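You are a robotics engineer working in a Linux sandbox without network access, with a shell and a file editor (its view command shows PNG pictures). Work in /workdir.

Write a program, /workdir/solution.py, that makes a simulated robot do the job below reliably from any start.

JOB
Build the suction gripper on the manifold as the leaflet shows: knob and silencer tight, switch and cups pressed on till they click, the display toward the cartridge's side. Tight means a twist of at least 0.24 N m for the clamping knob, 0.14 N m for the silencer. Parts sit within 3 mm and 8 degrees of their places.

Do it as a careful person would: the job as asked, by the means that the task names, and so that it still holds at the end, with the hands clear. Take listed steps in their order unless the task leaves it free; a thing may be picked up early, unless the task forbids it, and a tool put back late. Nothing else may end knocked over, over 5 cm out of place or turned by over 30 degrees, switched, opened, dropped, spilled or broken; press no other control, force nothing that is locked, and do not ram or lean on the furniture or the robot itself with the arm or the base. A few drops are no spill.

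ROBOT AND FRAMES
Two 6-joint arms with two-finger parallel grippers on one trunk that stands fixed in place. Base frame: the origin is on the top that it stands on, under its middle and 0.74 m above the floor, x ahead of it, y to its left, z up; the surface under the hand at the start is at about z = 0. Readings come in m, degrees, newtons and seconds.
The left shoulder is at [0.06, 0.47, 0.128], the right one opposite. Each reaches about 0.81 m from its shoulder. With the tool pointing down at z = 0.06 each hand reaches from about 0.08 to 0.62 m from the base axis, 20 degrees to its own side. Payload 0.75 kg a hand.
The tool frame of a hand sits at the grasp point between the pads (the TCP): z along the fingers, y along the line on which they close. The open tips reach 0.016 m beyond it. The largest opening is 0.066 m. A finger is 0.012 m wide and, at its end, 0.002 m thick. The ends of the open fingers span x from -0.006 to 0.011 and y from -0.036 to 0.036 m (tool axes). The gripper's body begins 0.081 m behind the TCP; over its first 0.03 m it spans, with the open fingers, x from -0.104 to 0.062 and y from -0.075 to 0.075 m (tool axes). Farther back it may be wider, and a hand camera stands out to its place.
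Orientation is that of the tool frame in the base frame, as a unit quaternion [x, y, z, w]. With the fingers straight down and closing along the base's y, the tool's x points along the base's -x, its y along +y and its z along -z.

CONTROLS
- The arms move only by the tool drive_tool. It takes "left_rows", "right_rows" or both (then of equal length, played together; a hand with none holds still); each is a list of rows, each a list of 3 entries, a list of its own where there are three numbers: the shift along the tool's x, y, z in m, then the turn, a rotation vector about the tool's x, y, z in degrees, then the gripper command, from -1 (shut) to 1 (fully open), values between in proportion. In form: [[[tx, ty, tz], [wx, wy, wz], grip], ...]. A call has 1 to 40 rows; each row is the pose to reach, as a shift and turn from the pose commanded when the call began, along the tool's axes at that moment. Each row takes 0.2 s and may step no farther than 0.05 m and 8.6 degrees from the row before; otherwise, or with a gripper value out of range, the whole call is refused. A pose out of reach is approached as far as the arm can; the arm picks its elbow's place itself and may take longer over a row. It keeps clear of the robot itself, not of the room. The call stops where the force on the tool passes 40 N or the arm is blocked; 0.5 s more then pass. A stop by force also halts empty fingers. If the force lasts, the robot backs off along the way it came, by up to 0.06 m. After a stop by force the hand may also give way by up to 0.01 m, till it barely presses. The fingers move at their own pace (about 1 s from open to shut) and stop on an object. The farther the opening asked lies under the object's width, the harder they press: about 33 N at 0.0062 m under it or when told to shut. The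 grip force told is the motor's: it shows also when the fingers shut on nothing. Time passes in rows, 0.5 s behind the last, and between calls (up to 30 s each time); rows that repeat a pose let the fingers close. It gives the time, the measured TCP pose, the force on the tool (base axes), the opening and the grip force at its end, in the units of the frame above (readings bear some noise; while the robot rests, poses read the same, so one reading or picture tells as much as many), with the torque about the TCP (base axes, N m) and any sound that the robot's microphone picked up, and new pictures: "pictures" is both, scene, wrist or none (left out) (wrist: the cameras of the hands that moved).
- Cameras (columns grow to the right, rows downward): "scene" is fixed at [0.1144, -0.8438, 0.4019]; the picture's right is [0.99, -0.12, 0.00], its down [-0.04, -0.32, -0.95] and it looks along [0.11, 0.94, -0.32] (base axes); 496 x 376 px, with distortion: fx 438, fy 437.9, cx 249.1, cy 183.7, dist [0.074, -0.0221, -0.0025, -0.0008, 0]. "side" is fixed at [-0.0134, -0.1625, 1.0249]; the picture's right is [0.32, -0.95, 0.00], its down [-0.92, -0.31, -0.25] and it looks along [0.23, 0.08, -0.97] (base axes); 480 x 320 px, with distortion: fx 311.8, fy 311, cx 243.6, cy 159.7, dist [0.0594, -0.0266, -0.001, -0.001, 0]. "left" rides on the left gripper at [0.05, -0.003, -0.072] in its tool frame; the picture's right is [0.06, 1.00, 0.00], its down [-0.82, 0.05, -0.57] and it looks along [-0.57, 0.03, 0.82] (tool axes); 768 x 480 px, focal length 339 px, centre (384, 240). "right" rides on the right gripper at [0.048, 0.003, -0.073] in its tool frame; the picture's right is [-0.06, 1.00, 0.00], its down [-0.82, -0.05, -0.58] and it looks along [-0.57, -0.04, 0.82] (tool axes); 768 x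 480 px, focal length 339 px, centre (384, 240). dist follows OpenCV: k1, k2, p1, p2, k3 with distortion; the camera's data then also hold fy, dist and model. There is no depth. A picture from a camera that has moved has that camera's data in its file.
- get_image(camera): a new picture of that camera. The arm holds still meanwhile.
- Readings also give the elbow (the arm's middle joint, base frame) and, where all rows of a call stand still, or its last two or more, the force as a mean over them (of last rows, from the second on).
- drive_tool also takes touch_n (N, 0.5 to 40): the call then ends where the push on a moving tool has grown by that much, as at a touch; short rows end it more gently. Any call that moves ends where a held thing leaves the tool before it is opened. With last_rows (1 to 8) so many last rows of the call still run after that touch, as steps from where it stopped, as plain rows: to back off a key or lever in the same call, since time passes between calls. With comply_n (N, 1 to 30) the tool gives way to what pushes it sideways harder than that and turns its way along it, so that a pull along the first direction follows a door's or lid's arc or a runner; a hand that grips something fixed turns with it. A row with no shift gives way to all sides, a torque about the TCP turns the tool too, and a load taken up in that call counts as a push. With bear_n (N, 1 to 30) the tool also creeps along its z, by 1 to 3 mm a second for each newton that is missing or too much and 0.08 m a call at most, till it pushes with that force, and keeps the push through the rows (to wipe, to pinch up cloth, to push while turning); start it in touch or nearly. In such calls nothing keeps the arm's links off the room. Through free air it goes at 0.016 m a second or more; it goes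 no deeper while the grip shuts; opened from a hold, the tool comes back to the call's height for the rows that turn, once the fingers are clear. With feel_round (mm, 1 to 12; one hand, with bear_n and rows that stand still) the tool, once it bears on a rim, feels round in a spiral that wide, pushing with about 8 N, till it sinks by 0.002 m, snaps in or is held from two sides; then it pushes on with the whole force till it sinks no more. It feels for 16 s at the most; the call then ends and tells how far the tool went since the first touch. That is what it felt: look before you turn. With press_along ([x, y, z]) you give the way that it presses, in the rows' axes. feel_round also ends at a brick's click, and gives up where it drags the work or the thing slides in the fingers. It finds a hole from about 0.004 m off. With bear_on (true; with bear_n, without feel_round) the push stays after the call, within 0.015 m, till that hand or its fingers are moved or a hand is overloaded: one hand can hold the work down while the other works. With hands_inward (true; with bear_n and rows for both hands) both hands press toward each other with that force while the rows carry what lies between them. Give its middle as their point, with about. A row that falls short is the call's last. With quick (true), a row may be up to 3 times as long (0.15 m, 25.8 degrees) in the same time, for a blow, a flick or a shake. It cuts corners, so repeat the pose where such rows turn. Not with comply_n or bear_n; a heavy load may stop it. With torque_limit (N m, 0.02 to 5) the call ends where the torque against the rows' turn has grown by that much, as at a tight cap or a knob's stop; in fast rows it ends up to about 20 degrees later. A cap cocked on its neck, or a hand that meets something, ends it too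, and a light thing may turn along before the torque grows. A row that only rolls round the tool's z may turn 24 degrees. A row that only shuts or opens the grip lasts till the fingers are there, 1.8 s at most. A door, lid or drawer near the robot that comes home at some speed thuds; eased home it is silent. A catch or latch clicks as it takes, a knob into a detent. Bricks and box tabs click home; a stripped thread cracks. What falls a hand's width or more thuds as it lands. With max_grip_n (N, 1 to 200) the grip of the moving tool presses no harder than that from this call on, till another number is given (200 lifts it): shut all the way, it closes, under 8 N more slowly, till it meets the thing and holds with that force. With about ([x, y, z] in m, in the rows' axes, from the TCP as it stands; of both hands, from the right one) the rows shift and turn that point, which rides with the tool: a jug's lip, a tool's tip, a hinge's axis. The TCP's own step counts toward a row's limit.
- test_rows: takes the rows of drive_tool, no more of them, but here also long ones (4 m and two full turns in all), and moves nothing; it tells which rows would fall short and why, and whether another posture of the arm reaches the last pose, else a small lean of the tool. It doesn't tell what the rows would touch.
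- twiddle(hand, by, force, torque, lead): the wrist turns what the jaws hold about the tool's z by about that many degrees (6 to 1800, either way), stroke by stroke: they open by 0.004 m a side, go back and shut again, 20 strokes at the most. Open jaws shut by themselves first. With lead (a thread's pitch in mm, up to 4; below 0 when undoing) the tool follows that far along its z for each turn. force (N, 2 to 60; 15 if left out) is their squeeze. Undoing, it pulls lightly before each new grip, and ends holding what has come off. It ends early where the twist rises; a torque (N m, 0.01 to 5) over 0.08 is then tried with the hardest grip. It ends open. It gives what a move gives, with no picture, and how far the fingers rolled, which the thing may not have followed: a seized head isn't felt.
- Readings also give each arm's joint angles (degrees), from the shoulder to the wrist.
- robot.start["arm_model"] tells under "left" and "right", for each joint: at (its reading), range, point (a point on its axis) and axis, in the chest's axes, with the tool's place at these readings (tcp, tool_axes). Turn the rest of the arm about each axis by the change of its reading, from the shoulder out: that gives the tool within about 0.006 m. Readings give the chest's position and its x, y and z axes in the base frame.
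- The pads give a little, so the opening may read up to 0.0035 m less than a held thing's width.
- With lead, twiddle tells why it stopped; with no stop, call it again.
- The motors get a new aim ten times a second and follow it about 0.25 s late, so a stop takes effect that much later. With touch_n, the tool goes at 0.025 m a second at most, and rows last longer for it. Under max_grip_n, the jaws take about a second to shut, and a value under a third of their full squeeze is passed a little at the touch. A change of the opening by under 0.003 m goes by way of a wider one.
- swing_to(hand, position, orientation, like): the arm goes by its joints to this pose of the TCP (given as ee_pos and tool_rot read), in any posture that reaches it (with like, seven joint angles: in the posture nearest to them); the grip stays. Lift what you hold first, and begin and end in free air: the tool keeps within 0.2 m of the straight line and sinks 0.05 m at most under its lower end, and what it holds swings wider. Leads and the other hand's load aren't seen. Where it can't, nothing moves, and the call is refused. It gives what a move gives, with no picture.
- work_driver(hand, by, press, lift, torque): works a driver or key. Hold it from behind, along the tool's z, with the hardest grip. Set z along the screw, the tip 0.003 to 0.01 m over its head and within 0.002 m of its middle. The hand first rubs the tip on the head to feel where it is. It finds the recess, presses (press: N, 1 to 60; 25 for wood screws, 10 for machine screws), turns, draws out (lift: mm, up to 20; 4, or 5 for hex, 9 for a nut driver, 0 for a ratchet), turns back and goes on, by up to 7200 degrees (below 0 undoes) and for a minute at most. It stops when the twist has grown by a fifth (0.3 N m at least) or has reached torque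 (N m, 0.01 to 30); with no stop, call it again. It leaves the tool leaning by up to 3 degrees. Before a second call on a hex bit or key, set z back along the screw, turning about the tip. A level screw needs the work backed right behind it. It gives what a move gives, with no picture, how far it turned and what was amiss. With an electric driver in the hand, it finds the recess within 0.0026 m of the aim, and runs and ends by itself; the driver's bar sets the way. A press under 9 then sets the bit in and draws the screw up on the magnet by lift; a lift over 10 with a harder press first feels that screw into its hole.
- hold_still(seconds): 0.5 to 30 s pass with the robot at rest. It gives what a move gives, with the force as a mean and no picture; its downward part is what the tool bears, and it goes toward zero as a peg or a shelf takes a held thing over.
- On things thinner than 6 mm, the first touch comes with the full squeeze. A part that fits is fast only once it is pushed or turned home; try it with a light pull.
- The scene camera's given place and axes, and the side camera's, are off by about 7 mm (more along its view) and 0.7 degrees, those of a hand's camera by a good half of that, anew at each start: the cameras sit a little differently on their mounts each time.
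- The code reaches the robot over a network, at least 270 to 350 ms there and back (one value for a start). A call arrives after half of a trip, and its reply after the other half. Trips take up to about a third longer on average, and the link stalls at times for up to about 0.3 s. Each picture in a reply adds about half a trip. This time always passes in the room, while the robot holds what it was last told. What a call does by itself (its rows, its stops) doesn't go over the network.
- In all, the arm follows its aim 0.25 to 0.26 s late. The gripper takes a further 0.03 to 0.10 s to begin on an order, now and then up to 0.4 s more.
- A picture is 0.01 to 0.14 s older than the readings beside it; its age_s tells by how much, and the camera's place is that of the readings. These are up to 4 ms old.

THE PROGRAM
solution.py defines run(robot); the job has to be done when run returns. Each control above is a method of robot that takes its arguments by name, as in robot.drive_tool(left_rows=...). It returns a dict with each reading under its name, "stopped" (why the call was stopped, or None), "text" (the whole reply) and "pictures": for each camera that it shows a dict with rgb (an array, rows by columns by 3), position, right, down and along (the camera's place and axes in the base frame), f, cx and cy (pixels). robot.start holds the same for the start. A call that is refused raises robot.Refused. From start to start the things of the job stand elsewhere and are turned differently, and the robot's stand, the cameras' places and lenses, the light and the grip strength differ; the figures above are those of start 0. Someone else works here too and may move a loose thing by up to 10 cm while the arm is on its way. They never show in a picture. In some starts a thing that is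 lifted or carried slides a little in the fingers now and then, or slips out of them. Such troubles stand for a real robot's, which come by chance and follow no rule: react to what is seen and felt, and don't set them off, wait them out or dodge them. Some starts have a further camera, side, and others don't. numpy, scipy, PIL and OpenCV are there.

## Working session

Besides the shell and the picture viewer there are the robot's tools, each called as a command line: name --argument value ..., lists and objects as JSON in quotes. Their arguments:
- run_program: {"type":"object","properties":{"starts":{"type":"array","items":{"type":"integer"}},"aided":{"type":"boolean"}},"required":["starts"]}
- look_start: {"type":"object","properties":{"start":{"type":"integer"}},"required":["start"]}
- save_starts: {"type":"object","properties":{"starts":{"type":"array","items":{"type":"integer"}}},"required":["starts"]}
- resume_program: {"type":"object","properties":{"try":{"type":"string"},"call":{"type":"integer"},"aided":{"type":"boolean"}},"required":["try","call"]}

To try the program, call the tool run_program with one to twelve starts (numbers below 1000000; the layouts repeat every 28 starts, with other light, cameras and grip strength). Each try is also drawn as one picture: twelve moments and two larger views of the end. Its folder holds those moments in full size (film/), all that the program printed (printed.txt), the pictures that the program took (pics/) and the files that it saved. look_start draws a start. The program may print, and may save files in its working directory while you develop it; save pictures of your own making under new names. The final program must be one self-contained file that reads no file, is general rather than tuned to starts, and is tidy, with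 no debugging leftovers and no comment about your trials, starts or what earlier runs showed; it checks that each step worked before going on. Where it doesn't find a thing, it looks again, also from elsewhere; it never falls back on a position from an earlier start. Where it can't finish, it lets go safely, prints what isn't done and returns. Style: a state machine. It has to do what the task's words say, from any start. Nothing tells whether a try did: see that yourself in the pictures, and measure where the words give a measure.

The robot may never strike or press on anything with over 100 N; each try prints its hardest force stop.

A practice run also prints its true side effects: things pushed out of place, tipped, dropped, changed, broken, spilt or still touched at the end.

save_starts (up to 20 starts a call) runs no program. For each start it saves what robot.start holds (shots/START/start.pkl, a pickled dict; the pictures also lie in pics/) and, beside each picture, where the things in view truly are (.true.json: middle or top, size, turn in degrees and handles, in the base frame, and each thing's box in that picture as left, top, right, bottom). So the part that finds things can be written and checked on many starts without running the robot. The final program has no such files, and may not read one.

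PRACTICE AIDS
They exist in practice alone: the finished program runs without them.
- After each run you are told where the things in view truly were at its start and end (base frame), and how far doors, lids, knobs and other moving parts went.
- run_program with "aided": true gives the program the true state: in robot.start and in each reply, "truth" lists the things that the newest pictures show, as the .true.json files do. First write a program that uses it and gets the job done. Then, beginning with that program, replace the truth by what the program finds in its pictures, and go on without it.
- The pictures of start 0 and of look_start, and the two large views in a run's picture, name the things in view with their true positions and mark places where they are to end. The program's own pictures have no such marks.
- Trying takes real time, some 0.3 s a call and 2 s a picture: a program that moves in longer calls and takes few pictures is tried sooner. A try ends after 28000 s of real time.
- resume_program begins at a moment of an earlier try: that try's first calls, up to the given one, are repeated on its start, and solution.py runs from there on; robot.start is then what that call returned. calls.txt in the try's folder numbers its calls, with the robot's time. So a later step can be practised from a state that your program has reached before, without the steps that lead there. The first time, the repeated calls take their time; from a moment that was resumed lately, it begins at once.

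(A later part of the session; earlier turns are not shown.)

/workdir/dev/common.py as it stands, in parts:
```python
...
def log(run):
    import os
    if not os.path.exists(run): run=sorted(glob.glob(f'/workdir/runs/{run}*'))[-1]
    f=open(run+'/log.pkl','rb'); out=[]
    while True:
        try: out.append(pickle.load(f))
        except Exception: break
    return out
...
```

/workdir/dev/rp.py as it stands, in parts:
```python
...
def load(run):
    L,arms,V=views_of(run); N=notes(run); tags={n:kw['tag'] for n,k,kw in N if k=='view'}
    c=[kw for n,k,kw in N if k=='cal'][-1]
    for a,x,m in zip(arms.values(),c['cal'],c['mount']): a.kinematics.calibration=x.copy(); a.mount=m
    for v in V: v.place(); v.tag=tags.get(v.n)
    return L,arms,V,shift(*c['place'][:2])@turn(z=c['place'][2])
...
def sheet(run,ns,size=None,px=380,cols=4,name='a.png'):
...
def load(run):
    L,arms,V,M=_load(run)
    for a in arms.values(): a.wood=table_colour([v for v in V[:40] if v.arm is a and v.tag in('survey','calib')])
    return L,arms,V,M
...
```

run_program --starts '[218,246,214,217,245,199,201,209,216,203]'

```text
start 218: the program ran to its end; ended at 1252 s after 657 calls; force stops 0; side effects: none; picture: runs/033_start218/film.png
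truly, at the start (base frame, m): ejector cartridge middle [0.326, -0.014, 0.01], turned -64.0 degrees; cross plate middle [0.346, 0.455, 0.006], turned 86.0 degrees; spring plunger middle [0.318, -0.259, 0.025], turned -172.0 degrees; spring plunger middle [0.096, -0.354, 0.025], turned 49.0 degrees; spring plunger middle [0.391, 0.101, 0.025], turned -114.0 degrees; spring plunger middle [0.403, 0.003, 0.025], turned -21.0 degrees; clamping knob middle [0.397, 0.219, 0.014], turned 134.0 degrees; silencer middle [0.31, 0.293, 0.033], turned 155.0 degrees; vacuum switch middle [0.189, 0.474, 0.022], turned -152.0 degrees; suction cup middle [0.094, 0.176, 0.013], turned 150.0 degrees; suction cup middle [0.228, -0.069, 0.013], turned -138.0 degrees; suction cup middle [0.177, 0.166, 0.013], turned 24.0 degrees; suction cup middle [0.104, -0.098, 0.013], turned -37.0 degrees; fittings holder middle [0.19, 0.335, 0.012], turned -90.0 degrees; leaflet middle [0.578, 0.033, 0.133], turned -80.0 degrees; plunger holder middle [0.29, -0.14, 0.008], turned -90.0 degrees
truly, at the end (base frame, m): ejector cartridge middle [0.31, 0.1, 0.039], turned -90.0 degrees; cross plate middle [0.33, 0.1, 0.064], turned 44.0 degrees; spring plunger middle [0.283, 0.149, 0.082], turned -130.0 degrees; spring plunger middle [0.282, 0.053, 0.082], turned 127.0 degrees; spring plunger middle [0.379, 0.148, 0.082], turned -166.0 degrees; spring plunger middle [0.378, 0.052, 0.082], turned 24.0 degrees; clamping knob middle [0.33, 0.1, 0.084], turned 136.0 degrees; silencer middle [0.33, 0.047, 0.083], turned 125.0 degrees; vacuum switch middle [0.33, 0.153, 0.071], turned -90.0 degrees; suction cup middle [0.379, 0.148, 0.112], turned -166.0 degrees; suction cup middle [0.283, 0.149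, 0.112], turned -155.0 degrees; suction cup middle [0.378, 0.052, 0.112], turned 69.0 degrees; suction cup middle [0.282, 0.053, 0.112], turned 38.0 degrees; fittings holder middle [0.19, 0.335, 0.012], turned -90.0 degrees; plunger holder middle [0.289, -0.142, 0.008], turned -92.0 degrees

start 246: the program ran to its end; ended at 1295 s after 688 calls; force stops 0; side effects: none; picture: runs/033_start246/film.png
truly, at the start (base frame, m): ejector cartridge middle [0.326, -0.014, 0.01], turned -64.0 degrees; cross plate middle [0.346, 0.455, 0.006], turned 86.0 degrees; spring plunger middle [0.318, -0.259, 0.025], turned -172.0 degrees; spring plunger middle [0.096, -0.354, 0.025], turned 49.0 degrees; spring plunger middle [0.391, 0.101, 0.025], turned -114.0 degrees; spring plunger middle [0.403, 0.003, 0.025], turned -21.0 degrees; clamping knob middle [0.397, 0.219, 0.014], turned 134.0 degrees; silencer middle [0.31, 0.293, 0.033], turned 155.0 degrees; vacuum switch middle [0.189, 0.474, 0.022], turned -152.0 degrees; suction cup middle [0.094, 0.176, 0.013], turned 150.0 degrees; suction cup middle [0.228, -0.069, 0.013], turned -138.0 degrees; suction cup middle [0.177, 0.166, 0.013], turned 24.0 degrees; suction cup middle [0.104, -0.098, 0.013], turned -37.0 degrees; leaflet middle [0.578, 0.033, 0.133], turned -80.0 degrees; fittings holder middle [0.19, 0.335, 0.012], turned -90.0 degrees; plunger holder middle [0.29, -0.14, 0.008], turned -90.0 degrees
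truly, at the end (base frame, m): ejector cartridge middle [0.31, 0.1, 0.039], turned -90.0 degrees; cross plate middle [0.33, 0.1, 0.064], turned 45.0 degrees; spring plunger middle [0.282, 0.148, 0.082], turned -113.0 degrees; spring plunger middle [0.281, 0.052, 0.082], turned 127.0 degrees; spring plunger middle [0.378, 0.147, 0.082], turned -159.0 degrees; spring plunger middle [0.377, 0.052, 0.082], turned 27.0 degrees; clamping knob middle [0.33, 0.1, 0.084], turned 137.0 degrees; silencer middle [0.33, 0.047, 0.083], turned 140.0 degrees; vacuum switch middle [0.33, 0.153, 0.071], turned -90.0 degrees; suction cup middle [0.378, 0.147, 0.112], turned -165.0 degrees; suction cup middle [0.282, 0.148, 0.112], turned -154.0 degrees; suction cup middle [0.377, 0.052, 0.112], turned 71.0 degrees; suction cup middle [0.281, 0.052, 0.112], turned 54.0 degrees; fittings holder middle [0.19, 0.335, 0.012], turned -90.0 degrees; plunger holder middle [0.286, -0.146, 0.008], turned -95.0 degrees
Setback: the switch did not find its way in.

start 214: the program ran to its end; ended at 1231 s after 656 calls; force stops 0; side effects: none; picture: runs/033_start214/film.png
truly, at the start (base frame, m): ejector cartridge middle [0.339, 0.352, 0.015], turned -103.0 degrees; cross plate middle [0.382, 0.402, 0.006], turned 91.0 degrees; spring plunger middle [0.259, -0.065, 0.025], turned -109.0 degrees; spring plunger middle [0.461, 0.014, 0.025], turned -24.0 degrees; spring plunger middle [0.397, -0.102, 0.025], turned -8.0 degrees; spring plunger middle [0.332, 0.043, 0.025], turned 167.0 degrees; clamping knob middle [0.454, 0.15, 0.014], turned -102.0 degrees; silencer middle [0.126, 0.227, 0.033], turned -144.0 degrees; vacuum switch middle [0.403, 0.249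, 0.022], turned 159.0 degrees; suction cup middle [0.23, 0.261, 0.013], turned 140.0 degrees; suction cup middle [0.127, -0.116, 0.013], turned -145.0 degrees; suction cup middle [0.223, -0.305, 0.013], turned 130.0 degrees; suction cup middle [0.222, -0.015, 0.013], turned 5.0 degrees; fittings holder middle [0.24, 0.385, 0.012], turned -90.0 degrees; plunger holder middle [0.34, -0.09, 0.008], turned -90.0 degrees
truly, at the end (base frame, m): ejector cartridge middle [0.36, 0.15, 0.039], turned -90.0 degrees; cross plate middle [0.38, 0.15, 0.064], turned 45.0 degrees; spring plunger middle [0.428, 0.198, 0.082], turned -66.0 degrees; spring plunger middle [0.332, 0.199, 0.082], turned -86.0 degrees; spring plunger middle [0.332, 0.103, 0.082], turned -9.0 degrees; spring plunger middle [0.428, 0.102, 0.082], turned -135.0 degrees; clamping knob middle [0.38, 0.15, 0.084], turned 18.0 degrees; silencer middle [0.38, 0.097, 0.083], turned -136.0 degrees; vacuum switch middle [0.38, 0.203, 0.071], turned -90.0 degrees; suction cup middle [0.428, 0.198, 0.112], turned 153.0 degrees; suction cup middle [0.428, 0.102, 0.112], turned -87.0 degrees; suction cup middle [0.332, 0.103, 0.112], turned -141.0 degrees; suction cup middle [0.332, 0.199, 0.112], turned 33.0 degrees; fittings holder middle [0.24, 0.385, 0.012], turned -90.0 degrees; leaflet middle [0.608, 0.228, 0.133], turned -95.0 degrees; plunger holder middle [0.34, -0.09, 0.008], turned -90.0 degrees
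Setback: the silencer sits beside its thread.

start 217: the program ran to its end; ended at 1245 s after 700 calls; force stops 0; side effects: none; picture: runs/033_start217/film.png
truly, at the start (base frame, m): ejector cartridge middle [0.421, 0.279, 0.01], turned 120.0 degrees; cross plate middle [0.5, 0.343, 0.006], turned 8.0 degrees; spring plunger middle [0.368, 0.189, 0.025], turned 88.0 degrees; spring plunger middle [0.278, -0.262, 0.025], turned 85.0 degrees; spring plunger middle [0.488, 0.126, 0.025], turned -42.0 degrees; spring plunger middle [0.343, 0.12, 0.025], turned -55.0 degrees; clamping knob middle [0.26, 0.202, 0.014], turned 72.0 degrees; silencer middle [0.379, -0.016, 0.033], turned -22.0 degrees; vacuum switch middle [0.204, 0.181, 0.022], turned 49.0 degrees; suction cup middle [0.52, 0.005, 0.013], turned -153.0 degrees; suction cup middle [0.271, 0.075, 0.013], turned 119.0 degrees; suction cup middle [0.144, 0.003, 0.013], turned -110.0 degrees; suction cup middle [0.146, -0.124, 0.013], turned 31.0 degrees; plunger holder middle [0.39, -0.14, 0.008], turned -90.0 degrees; fittings holder middle [0.29, 0.335, 0.012], turned -90.0 degrees; leaflet middle [0.697, 0.01, 0.133], turned -85.0 degrees
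truly, at the end (base frame, m): ejector cartridge middle [0.41, 0.1, 0.039], turned -90.0 degrees; cross plate middle [0.43, 0.1, 0.064], turned -46.0 degrees; spring plunger middle [0.477, 0.052, 0.082], turned 132.0 degrees; spring plunger middle [0.381, 0.052, 0.082], turned 83.0 degrees; spring plunger middle [0.382, 0.149, 0.082], turned -87.0 degrees; spring plunger middle [0.478, 0.148, 0.082], turned -41.0 degrees; clamping knob middle [0.43, 0.1, 0.084], turned 28.0 degrees; silencer middle [0.43, 0.047, 0.083], turned -23.0 degrees; vacuum switch middle [0.43, 0.153, 0.071], turned -90.0 degrees; suction cup middle [0.381, 0.052, 0.112], turned 177.0 degrees; suction cup middle [0.478, 0.148, 0.112], turned 149.0 degrees; suction cup middle [0.382, 0.149, 0.112], turned -65.0 degrees; suction cup middle [0.477, 0.052, 0.112], turned 91.0 degrees; fittings holder middle [0.29, 0.335, 0.012], turned -90.0 degrees; plunger holder middle [0.39, -0.14, 0.008], turned -90.0 degrees

start 245: the program ran to its end; ended at 1318 s after 708 calls; force stops 0; side effects: none; picture: runs/033_start245/film.png
truly, at the start (base frame, m): ejector cartridge middle [0.421, 0.279, 0.01], turned 120.0 degrees; cross plate middle [0.5, 0.343, 0.006], turned 8.0 degrees; spring plunger middle [0.368, 0.189, 0.025], turned 88.0 degrees; spring plunger middle [0.278, -0.262, 0.025], turned 85.0 degrees; spring plunger middle [0.488, 0.126, 0.025], turned -42.0 degrees; spring plunger middle [0.343, 0.12, 0.025], turned -55.0 degrees; clamping knob middle [0.26, 0.202, 0.014], turned 72.0 degrees; silencer middle [0.379, -0.015, 0.033], turned -22.0 degrees; vacuum switch middle [0.204, 0.181, 0.022], turned 49.0 degrees; suction cup middle [0.52, 0.005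, 0.013], turned -153.0 degrees; suction cup middle [0.271, 0.076, 0.013], turned 120.0 degrees; suction cup middle [0.144, 0.003, 0.013], turned -110.0 degrees; suction cup middle [0.146, -0.124, 0.013], turned 31.0 degrees; plunger holder middle [0.39, -0.14, 0.008], turned -90.0 degrees; fittings holder middle [0.29, 0.335, 0.012], turned -90.0 degrees; leaflet middle [0.697, 0.01, 0.133], turned -85.0 degrees
truly, at the end (base frame, m): ejector cartridge middle [0.41, 0.1, 0.039], turned -90.0 degrees; cross plate middle [0.43, 0.1, 0.064], turned -46.0 degrees; spring plunger middle [0.382, 0.149, 0.082], turned 102.0 degrees; spring plunger middle [0.382, 0.053, 0.082], turned 82.0 degrees; spring plunger middle [0.479, 0.148, 0.082], turned -72.0 degrees; spring plunger middle [0.477, 0.052, 0.082], turned -13.0 degrees; clamping knob middle [0.43, 0.1, 0.084], turned 28.0 degrees; silencer middle [0.43, 0.047, 0.083], turned -50.0 degrees; vacuum switch middle [0.43, 0.153, 0.071], turned -90.0 degrees; suction cup middle [0.382, 0.053, 0.112], turned 176.0 degrees; suction cup middle [0.479, 0.148, 0.112], turned 148.0 degrees; suction cup middle [0.382, 0.149, 0.112], turned -65.0 degrees; suction cup middle [0.477, 0.052, 0.112], turned 75.0 degrees; fittings holder middle [0.29, 0.335, 0.012], turned -90.0 degrees; plunger holder middle [0.39, -0.14, 0.008], turned -90.0 degrees

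start 199: the program ran to its end; ended at 1490 s after 844 calls; force stops 0; side effects: none; picture: runs/033_start199/film.png
truly, at the start (base frame, m): ejector cartridge middle [0.237, 0.282, 0.01], turned 13.0 degrees; cross plate middle [0.454, 0.175, 0.006], turned 175.0 degrees; spring plunger middle [0.296, -0.139, 0.025], turned -16.0 degrees; spring plunger middle [0.522, 0.028, 0.025], turned -15.0 degrees; spring plunger middle [0.492, -0.045, 0.025], turned -35.0 degrees; spring plunger middle [0.478, -0.221, 0.025], turned 151.0 degrees; clamping knob middle [0.134, -0.051, 0.014], turned -114.0 degrees; silencer middle [0.416, 0.336, 0.033], turned 120.0 degrees; vacuum switch middle [0.221, 0.125, 0.022], turned -171.0 degrees; suction cup middle [0.17, -0.318, 0.013], turned -115.0 degrees; suction cup middle [0.365, 0.013, 0.013], turned 22.0 degrees; suction cup middle [0.463, -0.117, 0.013], turned 23.0 degrees; suction cup middle [0.31, -0.397, 0.013], turned -73.0 degrees; plunger holder middle [0.39, -0.24, 0.008], turned -90.0 degrees; fittings holder middle [0.297, 0.212, 0.012], turned -93.0 degrees; leaflet middle [0.698, -0.023, 0.133], turned -89.0 degrees
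truly, at the end (base frame, m): ejector cartridge middle [0.41, 0.0, 0.039], turned -91.0 degrees; cross plate middle [0.43, 0.0, 0.064], turned 137.0 degrees; spring plunger middle [0.384, -0.05, 0.082], turned -43.0 degrees; spring plunger middle [0.476, 0.05, 0.082], turned 5.0 degrees; spring plunger middle [0.38, 0.046, 0.082], turned 58.0 degrees; spring plunger middle [0.48, -0.046, 0.082], turned 141.0 degrees; clamping knob middle [0.43, 0.0, 0.084], turned -98.0 degrees; silencer middle [0.43, -0.053, 0.083], turned 58.0 degrees; vacuum switch middle [0.43, 0.053, 0.071], turned -90.0 degrees; suction cup middle [0.384, -0.05, 0.112], turned 8.0 degrees; suction cup middle [0.476, 0.05, 0.112], turned -26.0 degrees; suction cup middle [0.38, 0.046, 0.112], turned 25.0 degrees; suction cup middle [0.48, -0.046, 0.112], turned -40.0 degrees; plunger holder middle [0.39, -0.24, 0.008], turned -90.0 degrees; fittings holder middle [0.299, 0.21, 0.012], turned -94.0 degrees
Setback: the switch did not find its way in.

start 201: the program ran to its end; ended at 1493 s after 819 calls; force stops 0; side effects: none; picture: runs/033_start201/film.png
truly, at the start (base frame, m): ejector cartridge middle [0.338, 0.304, 0.01], turned 152.0 degrees; cross plate middle [0.435, 0.274, 0.006], turned 100.0 degrees; spring plunger middle [0.094, -0.225, 0.025], turned -163.0 degrees; spring plunger middle [0.362, -0.007, 0.025], turned -27.0 degrees; spring plunger middle [0.472, -0.398, 0.025], turned 78.0 degrees; spring plunger middle [0.327, -0.171, 0.025], turned 93.0 degrees; clamping knob middle [0.254, 0.037, 0.014], turned -8.0 degrees; silencer middle [0.258, -0.022, 0.033], turned 38.0 degrees; vacuum switch middle [0.194, 0.126, 0.012], turned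 81.0 degrees; suction cup middle [0.496, -0.295, 0.013], turned -158.0 degrees; suction cup middle [0.148, -0.011, 0.013], turned 171.0 degrees; suction cup middle [0.118, -0.287, 0.013], turned -29.0 degrees; suction cup middle [0.22, -0.263, 0.013], turned 76.0 degrees; plunger holder middle [0.39, -0.24, 0.008], turned -90.0 degrees; fittings holder middle [0.253, 0.246, 0.012], turned -101.0 degrees; leaflet middle [0.696, 0.068, 0.133], turned -87.0 degrees
truly, at the end (base frame, m): ejector cartridge middle [0.41, 0.0, 0.039], turned 90.0 degrees; cross plate middle [0.43, 0.001, 0.064], turned 45.0 degrees; spring plunger middle [0.382, 0.049, 0.082], turned 168.0 degrees; spring plunger middle [0.478, 0.049, 0.082], turned 57.0 degrees; spring plunger middle [0.382, -0.047, 0.082], turned 91.0 degrees; spring plunger middle [0.478, -0.048, 0.082], turned 63.0 degrees; clamping knob middle [0.43, 0.0, 0.084], turned -9.0 degrees; silencer middle [0.43, -0.053, 0.083], turned 23.0 degrees; vacuum switch middle [0.43, 0.053, 0.071], turned -90.0 degrees; suction cup middle [0.478, -0.048, 0.112], turned -129.0 degrees; suction cup middle [0.478, 0.049, 0.112], turned -144.0 degrees; suction cup middle [0.382, -0.047, 0.112], turned -14.0 degrees; suction cup middle [0.382, 0.049, 0.112], turned 136.0 degrees; plunger holder middle [0.39, -0.24, 0.008], turned -90.0 degrees; fittings holder middle [0.253, 0.246, 0.012], turned -101.0 degrees
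Setback: the cup is not where it was.

start 209: the program ran to its end; ended at 1494 s after 790 calls; force stops 0; side effects: none; picture: runs/033_start209/film.png
truly, at the start (base frame, m): ejector cartridge middle [0.254, -0.137, 0.01], turned 178.0 degrees; cross plate middle [0.494, 0.17, 0.006], turned 95.0 degrees; spring plunger middle [0.204, -0.066, 0.025], turned -51.0 degrees; spring plunger middle [0.222, 0.042, 0.025], turned -168.0 degrees; spring plunger middle [0.178, -0.219, 0.025], turned -109.0 degrees; spring plunger middle [0.504, -0.075, 0.025], turned 112.0 degrees; clamping knob middle [0.345, -0.016, 0.014], turned 176.0 degrees; silencer middle [0.283, 0.032, 0.033], turned 13.0 degrees; vacuum switch middle [0.196, -0.005, 0.022], turned -158.0 degrees; suction cup middle [0.329, -0.157, 0.013], turned -179.0 degrees; suction cup middle [0.1, -0.312, 0.013], turned 116.0 degrees; suction cup middle [0.296, -0.407, 0.013], turned 6.0 degrees; suction cup middle [0.495, -0.27, 0.013], turned -59.0 degrees; plunger holder middle [0.39, -0.24, 0.008], turned -90.0 degrees; fittings holder middle [0.29, 0.235, 0.012], turned -90.0 degrees; leaflet middle [0.71, -0.023, 0.133], turned -92.0 degrees
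truly, at the end (base frame, m): ejector cartridge middle [0.41, 0.0, 0.039], turned -90.0 degrees; cross plate middle [0.43, 0.0, 0.064], turned 47.0 degrees; spring plunger middle [0.38, 0.047, 0.082], turned -33.0 degrees; spring plunger middle [0.476, 0.05, 0.082], turned -121.0 degrees; spring plunger middle [0.48, -0.046, 0.082], turned -167.0 degrees; spring plunger middle [0.384, -0.05, 0.082], turned 26.0 degrees; clamping knob middle [0.43, 0.0, 0.084], turned 119.0 degrees; silencer middle [0.43, -0.053, 0.083], turned -2.0 degrees; vacuum switch middle [0.43, 0.053, 0.071], turned -91.0 degrees; suction cup middle [0.48, -0.046, 0.112], turned -177.0 degrees; suction cup middle [0.384, -0.05, 0.112], turned 14.0 degrees; suction cup middle [0.38, 0.047, 0.112], turned 84.0 degrees; suction cup middle [0.476, 0.05, 0.112], turned -56.0 degrees; plunger holder middle [0.39, -0.24, 0.008], turned -90.0 degrees; fittings holder middle [0.29, 0.235, 0.012], turned -90.0 degrees
Setback: the cross plate is not where it was.

start 216: the program ran to its end; ended at 1566 s after 887 calls; force stops 0; side effects: none; picture: runs/033_start216/film.png
truly, at the start (base frame, m): ejector cartridge middle [0.191, 0.32, 0.01], turned 170.0 degrees; cross plate middle [0.416, 0.292, 0.006], turned 166.0 degrees; spring plunger middle [0.503, -0.131, 0.025], turned 160.0 degrees; spring plunger middle [0.446, -0.201, 0.025], turned 96.0 degrees; spring plunger middle [0.316, 0.026, 0.025], turned -93.0 degrees; spring plunger middle [0.36, -0.4, 0.025], turned 141.0 degrees; clamping knob middle [0.272, -0.239, 0.014], turned 173.0 degrees; silencer middle [0.304, -0.091, 0.033], turned 70.0 degrees; vacuum switch middle [0.409, 0.159, 0.022], turned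 -164.0 degrees; suction cup middle [0.299, -0.018, 0.013], turned 3.0 degrees; suction cup middle [0.371, -0.112, 0.013], turned -104.0 degrees; suction cup middle [0.224, -0.385, 0.013], turned -24.0 degrees; suction cup middle [0.606, -0.219, 0.013], turned -77.0 degrees; plunger holder middle [0.39, -0.24, 0.008], turned -90.0 degrees; fittings holder middle [0.253, 0.236, 0.012], turned -89.0 degrees; leaflet middle [0.669, 0.046, 0.133], turned -93.0 degrees
truly, at the end (base frame, m): ejector cartridge middle [0.41, 0.0, 0.039], turned -90.0 degrees; cross plate middle [0.43, 0.0, 0.064], turned 137.0 degrees; spring plunger middle [0.38, 0.046, 0.082], turned -167.0 degrees; spring plunger middle [0.384, -0.05, 0.082], turned 83.0 degrees; spring plunger middle [0.476, 0.05, 0.082], turned -62.0 degrees; spring plunger middle [0.48, -0.046, 0.082], turned 144.0 degrees; clamping knob middle [0.43, 0.0, 0.084], turned 164.0 degrees; silencer middle [0.43, -0.053, 0.083], turned 58.0 degrees; vacuum switch middle [0.43, 0.053, 0.071], turned -90.0 degrees; suction cup middle [0.476, 0.05, 0.112], turned 52.0 degrees; suction cup middle [0.48, -0.046, 0.112], turned -147.0 degrees; suction cup middle [0.384, -0.05, 0.112], turned -35.0 degrees; suction cup middle [0.38, 0.046, 0.112], turned -44.0 degrees; plunger holder middle [0.39, -0.24, 0.008], turned -90.0 degrees; fittings holder middle [0.253, 0.236, 0.012], turned -89.0 degrees
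Setback: the switch did not find its way in.

start 203: the program ran to its end; ended at 1295 s after 701 calls; force stops 0; side effects: none; picture: runs/033_start203/film.png
truly, at the start (base frame, m): ejector cartridge middle [0.1, 0.11, 0.01], turned 120.0 degrees; cross plate middle [0.378, 0.254, 0.006], turned -97.0 degrees; spring plunger middle [0.398, -0.032, 0.025], turned -45.0 degrees; spring plunger middle [0.392, -0.087, 0.025], turned 13.0 degrees; spring plunger middle [0.265, -0.003, 0.025], turned 150.0 degrees; spring plunger middle [0.357, -0.094, 0.025], turned 170.0 degrees; clamping knob middle [0.104, 0.189, 0.014], turned 89.0 degrees; silencer middle [0.254, -0.052, 0.033], turned -91.0 degrees; vacuum switch middle [0.306, 0.397, 0.022], turned -59.0 degrees; suction cup middle [0.418, -0.161, 0.013], turned -25.0 degrees; suction cup middle [0.001, -0.222, 0.013], turned 11.0 degrees; suction cup middle [0.162, -0.156, 0.013], turned 147.0 degrees; suction cup middle [0.129, -0.264, 0.013], turned 167.0 degrees; plunger holder middle [0.29, -0.24, 0.008], turned -90.0 degrees; fittings holder middle [0.19, 0.235, 0.012], turned -90.0 degrees; leaflet middle [0.586, -0.08, 0.133], turned -92.0 degrees
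truly, at the end (base frame, m): ejector cartridge middle [0.31, 0.0, 0.039], turned -90.0 degrees; cross plate middle [0.33, 0.0, 0.064], turned -135.0 degrees; spring plunger middle [0.377, -0.049, 0.082], turned -30.0 degrees; spring plunger middle [0.282, 0.049, 0.082], turned -48.0 degrees; spring plunger middle [0.378, 0.047, 0.082], turned -125.0 degrees; spring plunger middle [0.282, -0.047, 0.082], turned 109.0 degrees; clamping knob middle [0.33, 0.0, 0.084], turned 75.0 degrees; silencer middle [0.33, -0.053, 0.083], turned -88.0 degrees; vacuum switch middle [0.33, 0.053, 0.071], turned -90.0 degrees; suction cup middle [0.377, -0.049, 0.112], turned -26.0 degrees; suction cup middle [0.282, 0.049, 0.112], turned -20.0 degrees; suction cup middle [0.378, 0.047, 0.112], turned 133.0 degrees; suction cup middle [0.282, -0.047, 0.112], turned 121.0 degrees; plunger holder middle [0.29, -0.24, 0.008], turned -90.0 degrees; fittings holder middle [0.19, 0.235, 0.012], turned -90.0 degrees
```

```bash
cd /workdir; ls runs/033_start246 | head; grep -h "PLAN" runs/033_start246/*.txt | cut -c1-200; ls runs/033_start246/film; cat dev/rp.py | head -60
```

```text
calls.txt
dbg.txt
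film
film.png
log.pkl
notes.pkl
pics
printed.txt
solution.py
[88 194s] PLAN plunger left seat None cost 7.11 [ 0.   72.    0.06  0.  ] from [388.6  101.12  24.94] to [118.  90.   0.]
[112 266s] PLAN cartridge left seat 0 cost 45.72 [-67.5   45.    44.14   1.58] from [323.91 -15.47   8.66] to [345.49  99.79  39.3 ]
[155 336s] PLAN cross plate left seat 0 cost 1.84 [ 7.5  11.    0.53  1.32] from [344.14 454.21   5.88] to [327.49  99.77  58.  ]
[190 392s] PLAN knob left seat 0 cost 0.05 [ 0.   72.    0.04  0.  ] from [394.93 219.25  14.07] to [327.49  99.77  70.  ]
[267 552s] PLAN silencer left seat 0 cost 0.01 [ 0.   72.    0.01  0.  ] from [307.4  293.2   33.15] to [327.53  46.77  50.  ]
[350 724s] PLAN switch left seat None cost 24.8 [-45.   203.    11.53   4.59] from [187.68 473.48  20.95] to [ 198. -144.    0.]
[374 769s] PLAN switch left seat 0 cost 1.66 [ 15.   519.     0.08   1.58] from [ 197.82 -140.38   20.64] to [327.45 152.77  49.  ]
[425 856s] PLAN plunger left seat 0 cost 0.05 [ 7.5  75.    0.02  0.03] from [116.5   90.06  24.57] to [375.85 147.58  58.  ]
[453 903s] PLAN plunger left seat 1 cost 0.37 [ 0.   72.    0.16  0.21] from [400.56   2.59  25.3 ] to [375.36  51.48  58.  ]
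[497 967s] PLAN plunger right seat 2 cost 1.31 [30.   84.    0.4   0.91] from [ 312.54 -258.14   26.16] to [279.62 148.07  58.  ]
[537 1034s] PLAN plunger right seat 3 cost 28.81 [-22.5   65.    24.36   4.45] from [  93.27 -352.7    23.68] to [279.2  51.9  58. ]
[566 1083s] PLAN cup left seat 0 cost 0.05 [ 7.5  75.    0.02  0.03] from [ 91.74 175.98  13.  ] to [375.79 147.64  99.  ]
[599 1142s] PLAN cup left seat 1 cost 0.12 [ 7.5  75.    0.03  0.09] from [174.21 166.13  12.93] to [375.33  51.45  99.  ]
[628 1188s] PLAN cup left seat 2 cost 0.07 [ 7.5  75.    0.04  0.03] from [225.38 -68.76  13.52] to [279.65 148.1   99.  ]
[655 1232s] PLAN cup left seat 3 cost 0.15 [ 7.5  75.    0.09  0.06] from [100.6  -96.67  13.34] to [279.08  52.03  99.  ]
00_0s.png
01_39s.png
02_78s.png
03_137s.png
04_194s.png
05_300s.png
06_419s.png
07_589s.png
08_767s.png
09_947s.png
10_1108s.png
11_1295s.png
"""offline replay helpers"""
from common import *
import sol as S
from sol import *
class FakeRobot:
    def __init__(s,st): s.start=st
def views_of(run):
    L=log(run); st=L[0][3]; arms={s:Arm(FakeRobot(st),s) for s in MIRROR}; V=[]
    for n,name,kw,r in L[1:]:
        if 'left_ee_pos' in r:
            for a in arms.values(): a.read(r)
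        for c,p in r['pictures'].items():
            if c in arms:
                rgb(p); v=View(arms[c],p); v.n=n; V.append(v)
    return L,arms,V
def notes(run):
    import os
    if not os.path.exists(run): run=sorted(glob.glob(f'/workdir/runs/{run}*'))[-1]
    f=open(run+'/notes.pkl','rb'); out=[]
    while True:
        try: out.append(pickle.load(f))
        except Exception: break
    return out
def load(run):
    L,arms,V=views_of(run); N=notes(run); tags={n:kw['tag'] for n,k,kw in N if k=='view'}
    c=[kw for n,k,kw in N if k=='cal'][-1]
    for a,x,m in zip(arms.values(),c['cal'],c['mount']): a.kinematics.calibration=x.copy(); a.mount=m
    for v in V: v.place(); v.tag=tags.get(v.n)
    return L,arms,V,shift(*c['place'][:2])@turn(z=c['place'][2])
def things(L,word,n=0):
    for i in list(range(n,-1,-1)):
        if L[i][3].get('truth'): return [t for t in L[i][3]['truth'] if word in t['name'] and ('holder' in word or 'holder' not in t['name'])]
def upright(v,c,size,px,up=Z_AXIS):
    "virtual camera looking at c with 'up' up; size in mm at c"
    d=unit(c-v.eye); r=unit(np.cross(d,up)); u=np.cross(r,d); g=(np.arange(px)-(px-1)/2)*size/px
    P=c+r*g[None,:,None]-u*g[:,None,None]
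    im=v.sample(v.rgb,P,cv2.INTER_CUBIC)
    def proj(X):
        ray=X-v.eye; q=v.eye+ray*(length(c-v.eye)/(ray@d))[...,None]-c
        return np.stack([q@r,-q@u],-1)*px/size+(px-1)/2
    return im,proj
def dots(im,P,col=(255,0,0)):
    for p in P.reshape(-1,2):
        x,y=int(round(p[0])),int(round(p[1]))
        if 0<=x<im.shape[1] and 0<=y<im.shape[0]: im[y,x]=col
def label(im,t): cv2.putText(im,t,(3,13),0,0.42,(255,0,0),1); return im
def sheet(run,ns,size=None,px=380,cols=4,name='a.png'):
    "pictures of calls ns with the noted fits drawn in"
    L,arms,V,M=load(run); N=notes(run); ims=[]; SH={k.name:k.shape for k in KINDS}; SH['manifold']=MANIFOLD
    for v in V:
        if v.n not in ns: continue
        T=[t for n,k,kw in N if n==v.n and k=='view' for t in kw.get('things',[])]
        x0,y0,w,h=size or (0,0,768,480); z=px/w; im=cv2.resize(v.rgb[y0:y0+h,x0:x0+w],None,fx=z,fy=z,interpolation=cv2.INTER_CUBIC if z>1 else cv2.INTER_AREA)
        for (nm,pose),col in zip(T,[(255,0,0),(0,255,255)]*20):
            e=SH[nm].edges_from(apply(inverse(pose),v.eye)); P=apply(pose,e[:,:3]); P=(v.project(P[v.sees(P)])-(x0,y0)+.5)*z-.5
            for d in ((0,0),(1,0),(0,1),(1,1)): dots(im,P+d-.5,col)
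        ims.append(label(im,str(v.n)))
    if name: save(name,grid(ims,cols))
    return ims
PAL=np.array([(0,200,0),(40,100,255),(255,255,255),(255,240,0),(0,0,0),(110,110,130),(190,150,110),(120,0,120)],np.uint8)
```

```bash
cd /workdir && awk -F'[[ ]' '$2>=350 && $2<=378' runs/033_start246/dbg.txt | grep -v STATE | cut -c1-180; python3 - <<'EOF'
import json,glob
for t in json.load(open(sorted(glob.glob('/workdir/shots/22/pics/*scene.true.json'))[0])):
    if isinstance(t,dict) and 'holder' in t.get('name',''): print(t)
EOF
ls runs/033_start246/pics | awk -F_ '$1>=100 && $1<=560' | tr '\n' ' '
```

```text
[350 724s] sight switch 0.78 0.95 99 [-0.86  1.71  0.  ] [ 0.63 -0.99 -0.1   0.04 -0.06 -0.47]
[350 724s] display [ 1.01 -0.3  -0.66 -0.7 ]
[350 724s] PLAN switch left seat None cost 24.8 [-45.   203.    11.53   4.59] from [187.68 473.48  20.95] to [ 198. -144.    0.]
[355 735s] sight switch 0.95 0.99 78 [1.14 0.   0.  ] [ 0.24  0.52  0.72  0.19 -0.13 -0.04]
[358 740s] sight switch 0.94 0.9 78 [ 0.   -0.62  0.  ] [ 0.22  0.07 -0.72  0.11 -0.16  0.23]
[358 740s]   steer [-0.86 -0.79 -1.57] [ 1.   -0.71  1.    1.   -1.  ]
[360 744s] sight switch 0.88 0.79 77 [-4.97 -1.86  0.  ] [-0.14  0.5   0.    0.01 -0.2  -0.11]
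[360 744s]   steer [-0.51  0.38 -3.53] [ 1.  1.  1.  1. -1.]
[361 745s]   steer [ 0.26  0.52 -0.67] [ 1.  1.  1.  1. -1.]
[362 746s] gripped 26.9 28.0
[363 747s] held 0.98 66 [ 0.6   0.25 -1.77 -0.06  0.57  0.05] open 26.9
[367 758s] held 0.87 64 [-1.55 -0.03  3.84  0.27 -1.11  0.45] open 26.9
[368 760s]   steer [ 0.07 -0.34 -3.89] [-1.  1.  1.  1. -1.]
[369 761s]   steer [-1.1  -2.26 -0.89] [-1.  1.  1.  1. -1.]
[370 763s] eased [ 1.2   3.01 -1.07  0.41 -0.28 -0.01] F [ 1.6 -1.4 -1.3] open 26.9
[371 764s] let go [ 1.2   3.09 -1.06  0.38 -0.31 -0.09] F [ 1.5 -2.8 -0.6] open 41.9
[374 769s] sight switch 0.9 0.83 78 [-1.71  1.71  0.  ] [-1.29  1.36 -0.86  0.19  0.08 -0.14]
[374 769s] PLAN switch left seat 0 cost 1.66 [ 15.   519.     0.08   1.58] from [ 197.82 -140.38   20.64] to [327.45 152.77  49.  ]
101_left.json 101_left.png 104_left.json 104_left.png 106_left.json 106_left.png 109_left.json 109_left.png 111_left.json 111_left.png 113_left.json 113_left.png 119_left.json 119_left.png 122_left.json 122_left.png 125_left.json 125_left.png 130_left.json 130_left.png 134_left.json 134_left.png 141_left.json 141_left.png 146_left.json 146_left.png 149_left.json 149_left.png 151_left.json 151_left.png 163_left.json 163_left.png 167_left.json 167_left.png 169_left.json 169_left.png 188_left.json 188_left.png 193_left.json 193_left.png 196_left.json 196_left.png 198_left.json 198_left.png 201_left.json 201_left.png 205_left.json 205_left.png 208_left.json 208_left.png 226_left.json 226_left.png 231_left.json 231_left.png 234_left.json 234_left.png 236_left.json 236_left.png 240_left.json 240_left.png 243_left.json 243_left.png 246_left.json 246_left.png 309_left.json 309_left.png 314_left.json 314_left.png 317_left.json 317_left.png 319_left.json 319_left.png 322_left.json 322_left.png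 325_left.json 325_left.png 327_left.json 327_left.png 390_left.json 390_left.png 394_left.json 394_left.png 397_left.json 397_left.png 403_left.json 403_left.png 406_left.json 406_left.png 408_left.json 408_left.png 411_left.json 411_left.png 415_left.json 415_left.png 423_left.json 423_left.png 428_left.json 428_left.png 431_left.json 431_left.png 434_left.json 434_left.png 444_left.json 444_left.png 448_left.json 448_left.png 450_left.json 450_left.png 461_left.json 461_left.png 463_left.json 463_left.png 476_left.json 476_left.png 480_left.json 480_left.png 483_left.json 483_left.png 485_left.json 485_left.png 488_left.json 488_left.png 491_left.json 491_left.png 493_left.json 493_left.png 505_left.json 505_left.png 509_left.json 509_left.png 512_left.json 512_left.png 518_left.json 518_left.png 529_left.json 529_left.png 532_left.json 532_left.png 534_left.json 534_left.png 550_left.json 550_left.png 555_right.json 555_right.png 558_right.json 558_right.png 560_right.json 560_right.png 
```

```bash
cd /workdir && python3 - <<'EOF'
import cv2,glob,numpy as np
fs=sorted(glob.glob('runs/033_start246/film/*.png'))
ims=[cv2.imread(f) for f in fs]; print(ims[0].shape)
cv2.imwrite('v/a.png',np.vstack([np.hstack([ims[i] for i in r]) for r in ((4,5,7),(8,9,10))]))
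EOF
```

```text
(400, 640, 3)
```

View /workdir/v/a.png

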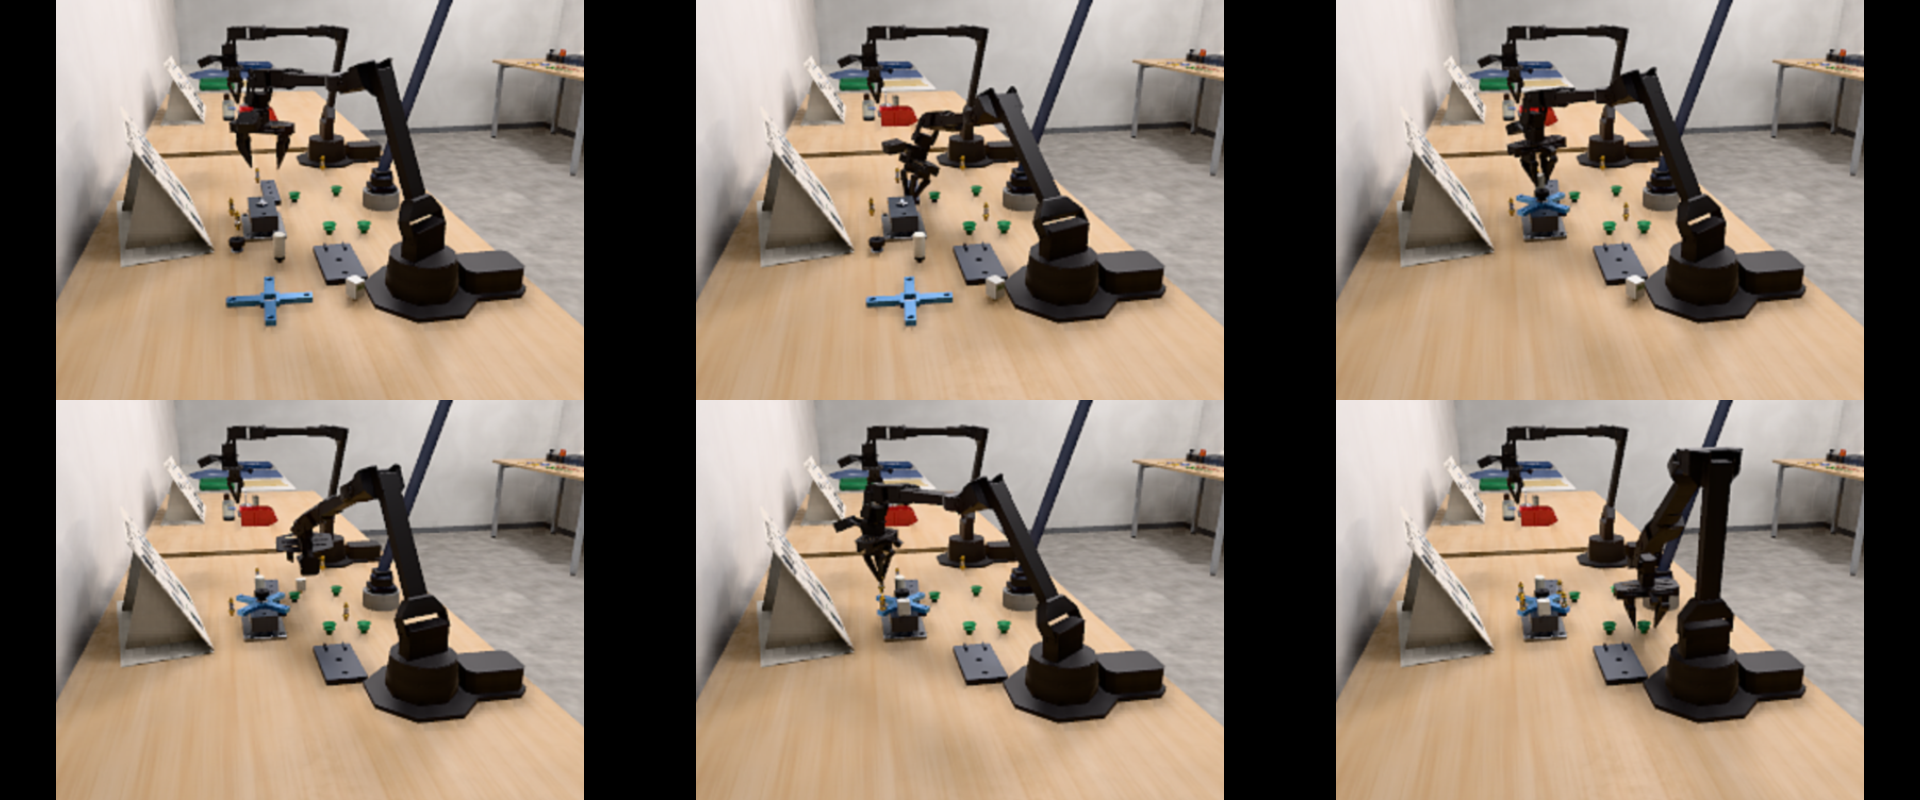

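```bash
cd /workdir && awk -F'[[ ]' '$2>=112 && $2<=132' runs/033_start246/dbg.txt | cut -c1-150; sed -n 112,130p runs/033_start246/calls.txt | cut -c1-160; cd dev && python3 - <<'EOF'
from rp import *
run='/workdir/runs/033_start246'
L=log(run)
for n,name,kw,r in L[113:130]:
    if 'left_ee_pos' in r: print(n,name,np.round(np.array(r['left_ee_pos'])*1000,1),r['left_wrist_force'],r['left_opening'],list(r['pictures']))
ns=[n for n,name,kw,r in L[113:130] if r['pictures']]
sheet(run,ns[:4],px=640,cols=2)
EOF
```

```text
[112 266s] sight plunger 0.73 0.84 101 [-1.71 -0.86  0.  ] [-1.57 -1.1   0.32 -0.02 -0.02  0.  ]
[112 266s] STATE choose plunger
[112 266s] PLAN cartridge left seat 0 cost 45.72 [-67.5   45.    44.14   1.58] from [323.91 -15.47   8.66] to [345.49  99.79  39.3 ]
[112 266s] STATE reach cartridge
[116 276s] sight cartridge 0.88 0.91 105 [-1.14  1.14  0.  ] [ 1.41  0.28 -0.83  0.05 -0.09 -0.13]
[119 282s] sight cartridge 0.91 0.86 102 [0.87 0.87 0.  ] [-0.8  -0.81  0.95  0.05 -0.11  0.15]
[119 282s]   steer [ 1.2  -0.35  2.97] [-1.  1.  1. -1. -1.]
[119 282s] STATE grasp cartridge
[121 285s] sight cartridge 0.91 0.82 100 [0. 0. 0.] [-0.02  0.17  0.07  0.01 -0.02 -0.06]
[121 285s]   steer [-1.22  1.96 -9.13] [-0.79  1.    1.   -1.   -1.  ]
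[122 286s]   steer [-1.49  0.71 -6.46] [ 1.  1.  1. -1. -1.]
[123 287s]   steer [-1.64  1.01 -6.06] [ 1.  1.  1. -1. -1.]
[124 288s]   steer [-2.2   0.99 -5.37] [ 1.  1.  1. -1. -1.]
[125 289s]   steer [-2.3   1.11 -5.16] [ 1.  1.  1. -1. -1.]
[126 290s]   steer [-2.53  1.39 -4.96] [ 1.  1.  1. -1. -1.]
[127 292s]   steer [-2.45  1.44 -4.96] [ 1.  1.  1. -1. -1.]
[128 293s]   steer [-2.44  1.34 -4.86] [ 1.  1.  1. -1. -1.]
[129 294s]   steer [-1.31  1.79  0.15] [ 1.  1.  1. -1. -1.]
[130 295s]   steer [-1.02  1.25  0.14] [ 1.  1.  1. -1.  1.]
[131 296s] gripped 20.9 22.0
[132 297s] held 0.81 83 [-1.21  0.29 -0.34  0.23  0.37  3.37] open 20.9
[132 297s] STATE carry cartridge
112 265.6 s drive_tool
113 269.6 s drive_tool
114 270.6 s swing_to
115 275.1 s drive_tool
116 276.2 s drive_tool
117 278.2 s drive_tool
118 280.4 s drive_tool
119 281.5 s drive_tool
120 283.7 s drive_tool
121 284.7 s drive_tool
122 286.1 s drive_tool
123 287.2 s drive_tool
124 288.3 s drive_tool
125 289.4 s drive_tool
126 290.4 s drive_tool
127 291.5 s drive_tool
128 292.6 s drive_tool
129 293.6 s drive_tool
130 294.7 s drive_tool
113 drive_tool [117.9  89.8 188.3] [1.2, 0.0, -2.1] 0.066 []
114 swing_to [118.1  89.7 189.6] [-0.5, -0.7, -1.1] 0.066 []
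115 drive_tool [286.3 -34.9  97.7] [0.9, -4.0, 1.7] 0.066 []
116 drive_tool [286.3 -34.8  97.5] [0.6, -3.7, 1.3] 0.066 ['left']
117 drive_tool [285.7 -32.8  97.7] [-2.5, 8.6, -1.7] 0.0361 []
118 drive_tool [300.9 -25.7  41.1] [-0.2, -0.1, 1.3] 0.0361 []
119 drive_tool [301.1 -25.5  40.6] [-0.5, 0.2, 0.9] 0.0361 ['left']
120 drive_tool [303.4 -27.6  27.3] [0.0, -1.6, 10.4] 0.0357 []
121 drive_tool [303.4 -27.5  27.2] [-1.9, -0.7, 10.1] 0.0357 ['left']
122 drive_tool [303.6 -26.3  24.5] [-2.3, 8.1, 12.7] 0.0357 []
123 drive_tool [303.7 -26.5  24.1] [-0.6, 0.4, 18.2] 0.0354 []
124 drive_tool [304.2 -26.4  23.4] [-1.5, 0.3, 22.4] 0.0352 []
125 drive_tool [304.3 -26.5  23.2] [-1.0, 1.1, 24.6] 0.0352 []
126 drive_tool [304.5 -26.7  23. ] [-1.1, 3.0, 27.4] 0.035 []
127 drive_tool [304.4 -26.7  23. ] [-1.1, 3.4, 30.4] 0.035 []
128 drive_tool [304.4 -26.6  22.9] [-2.7, 7.2, 29.5] 0.0352 []
129 drive_tool [303.3 -27.1  17.9] [1.6, -3.1, 28.6] 0.0361 []
```

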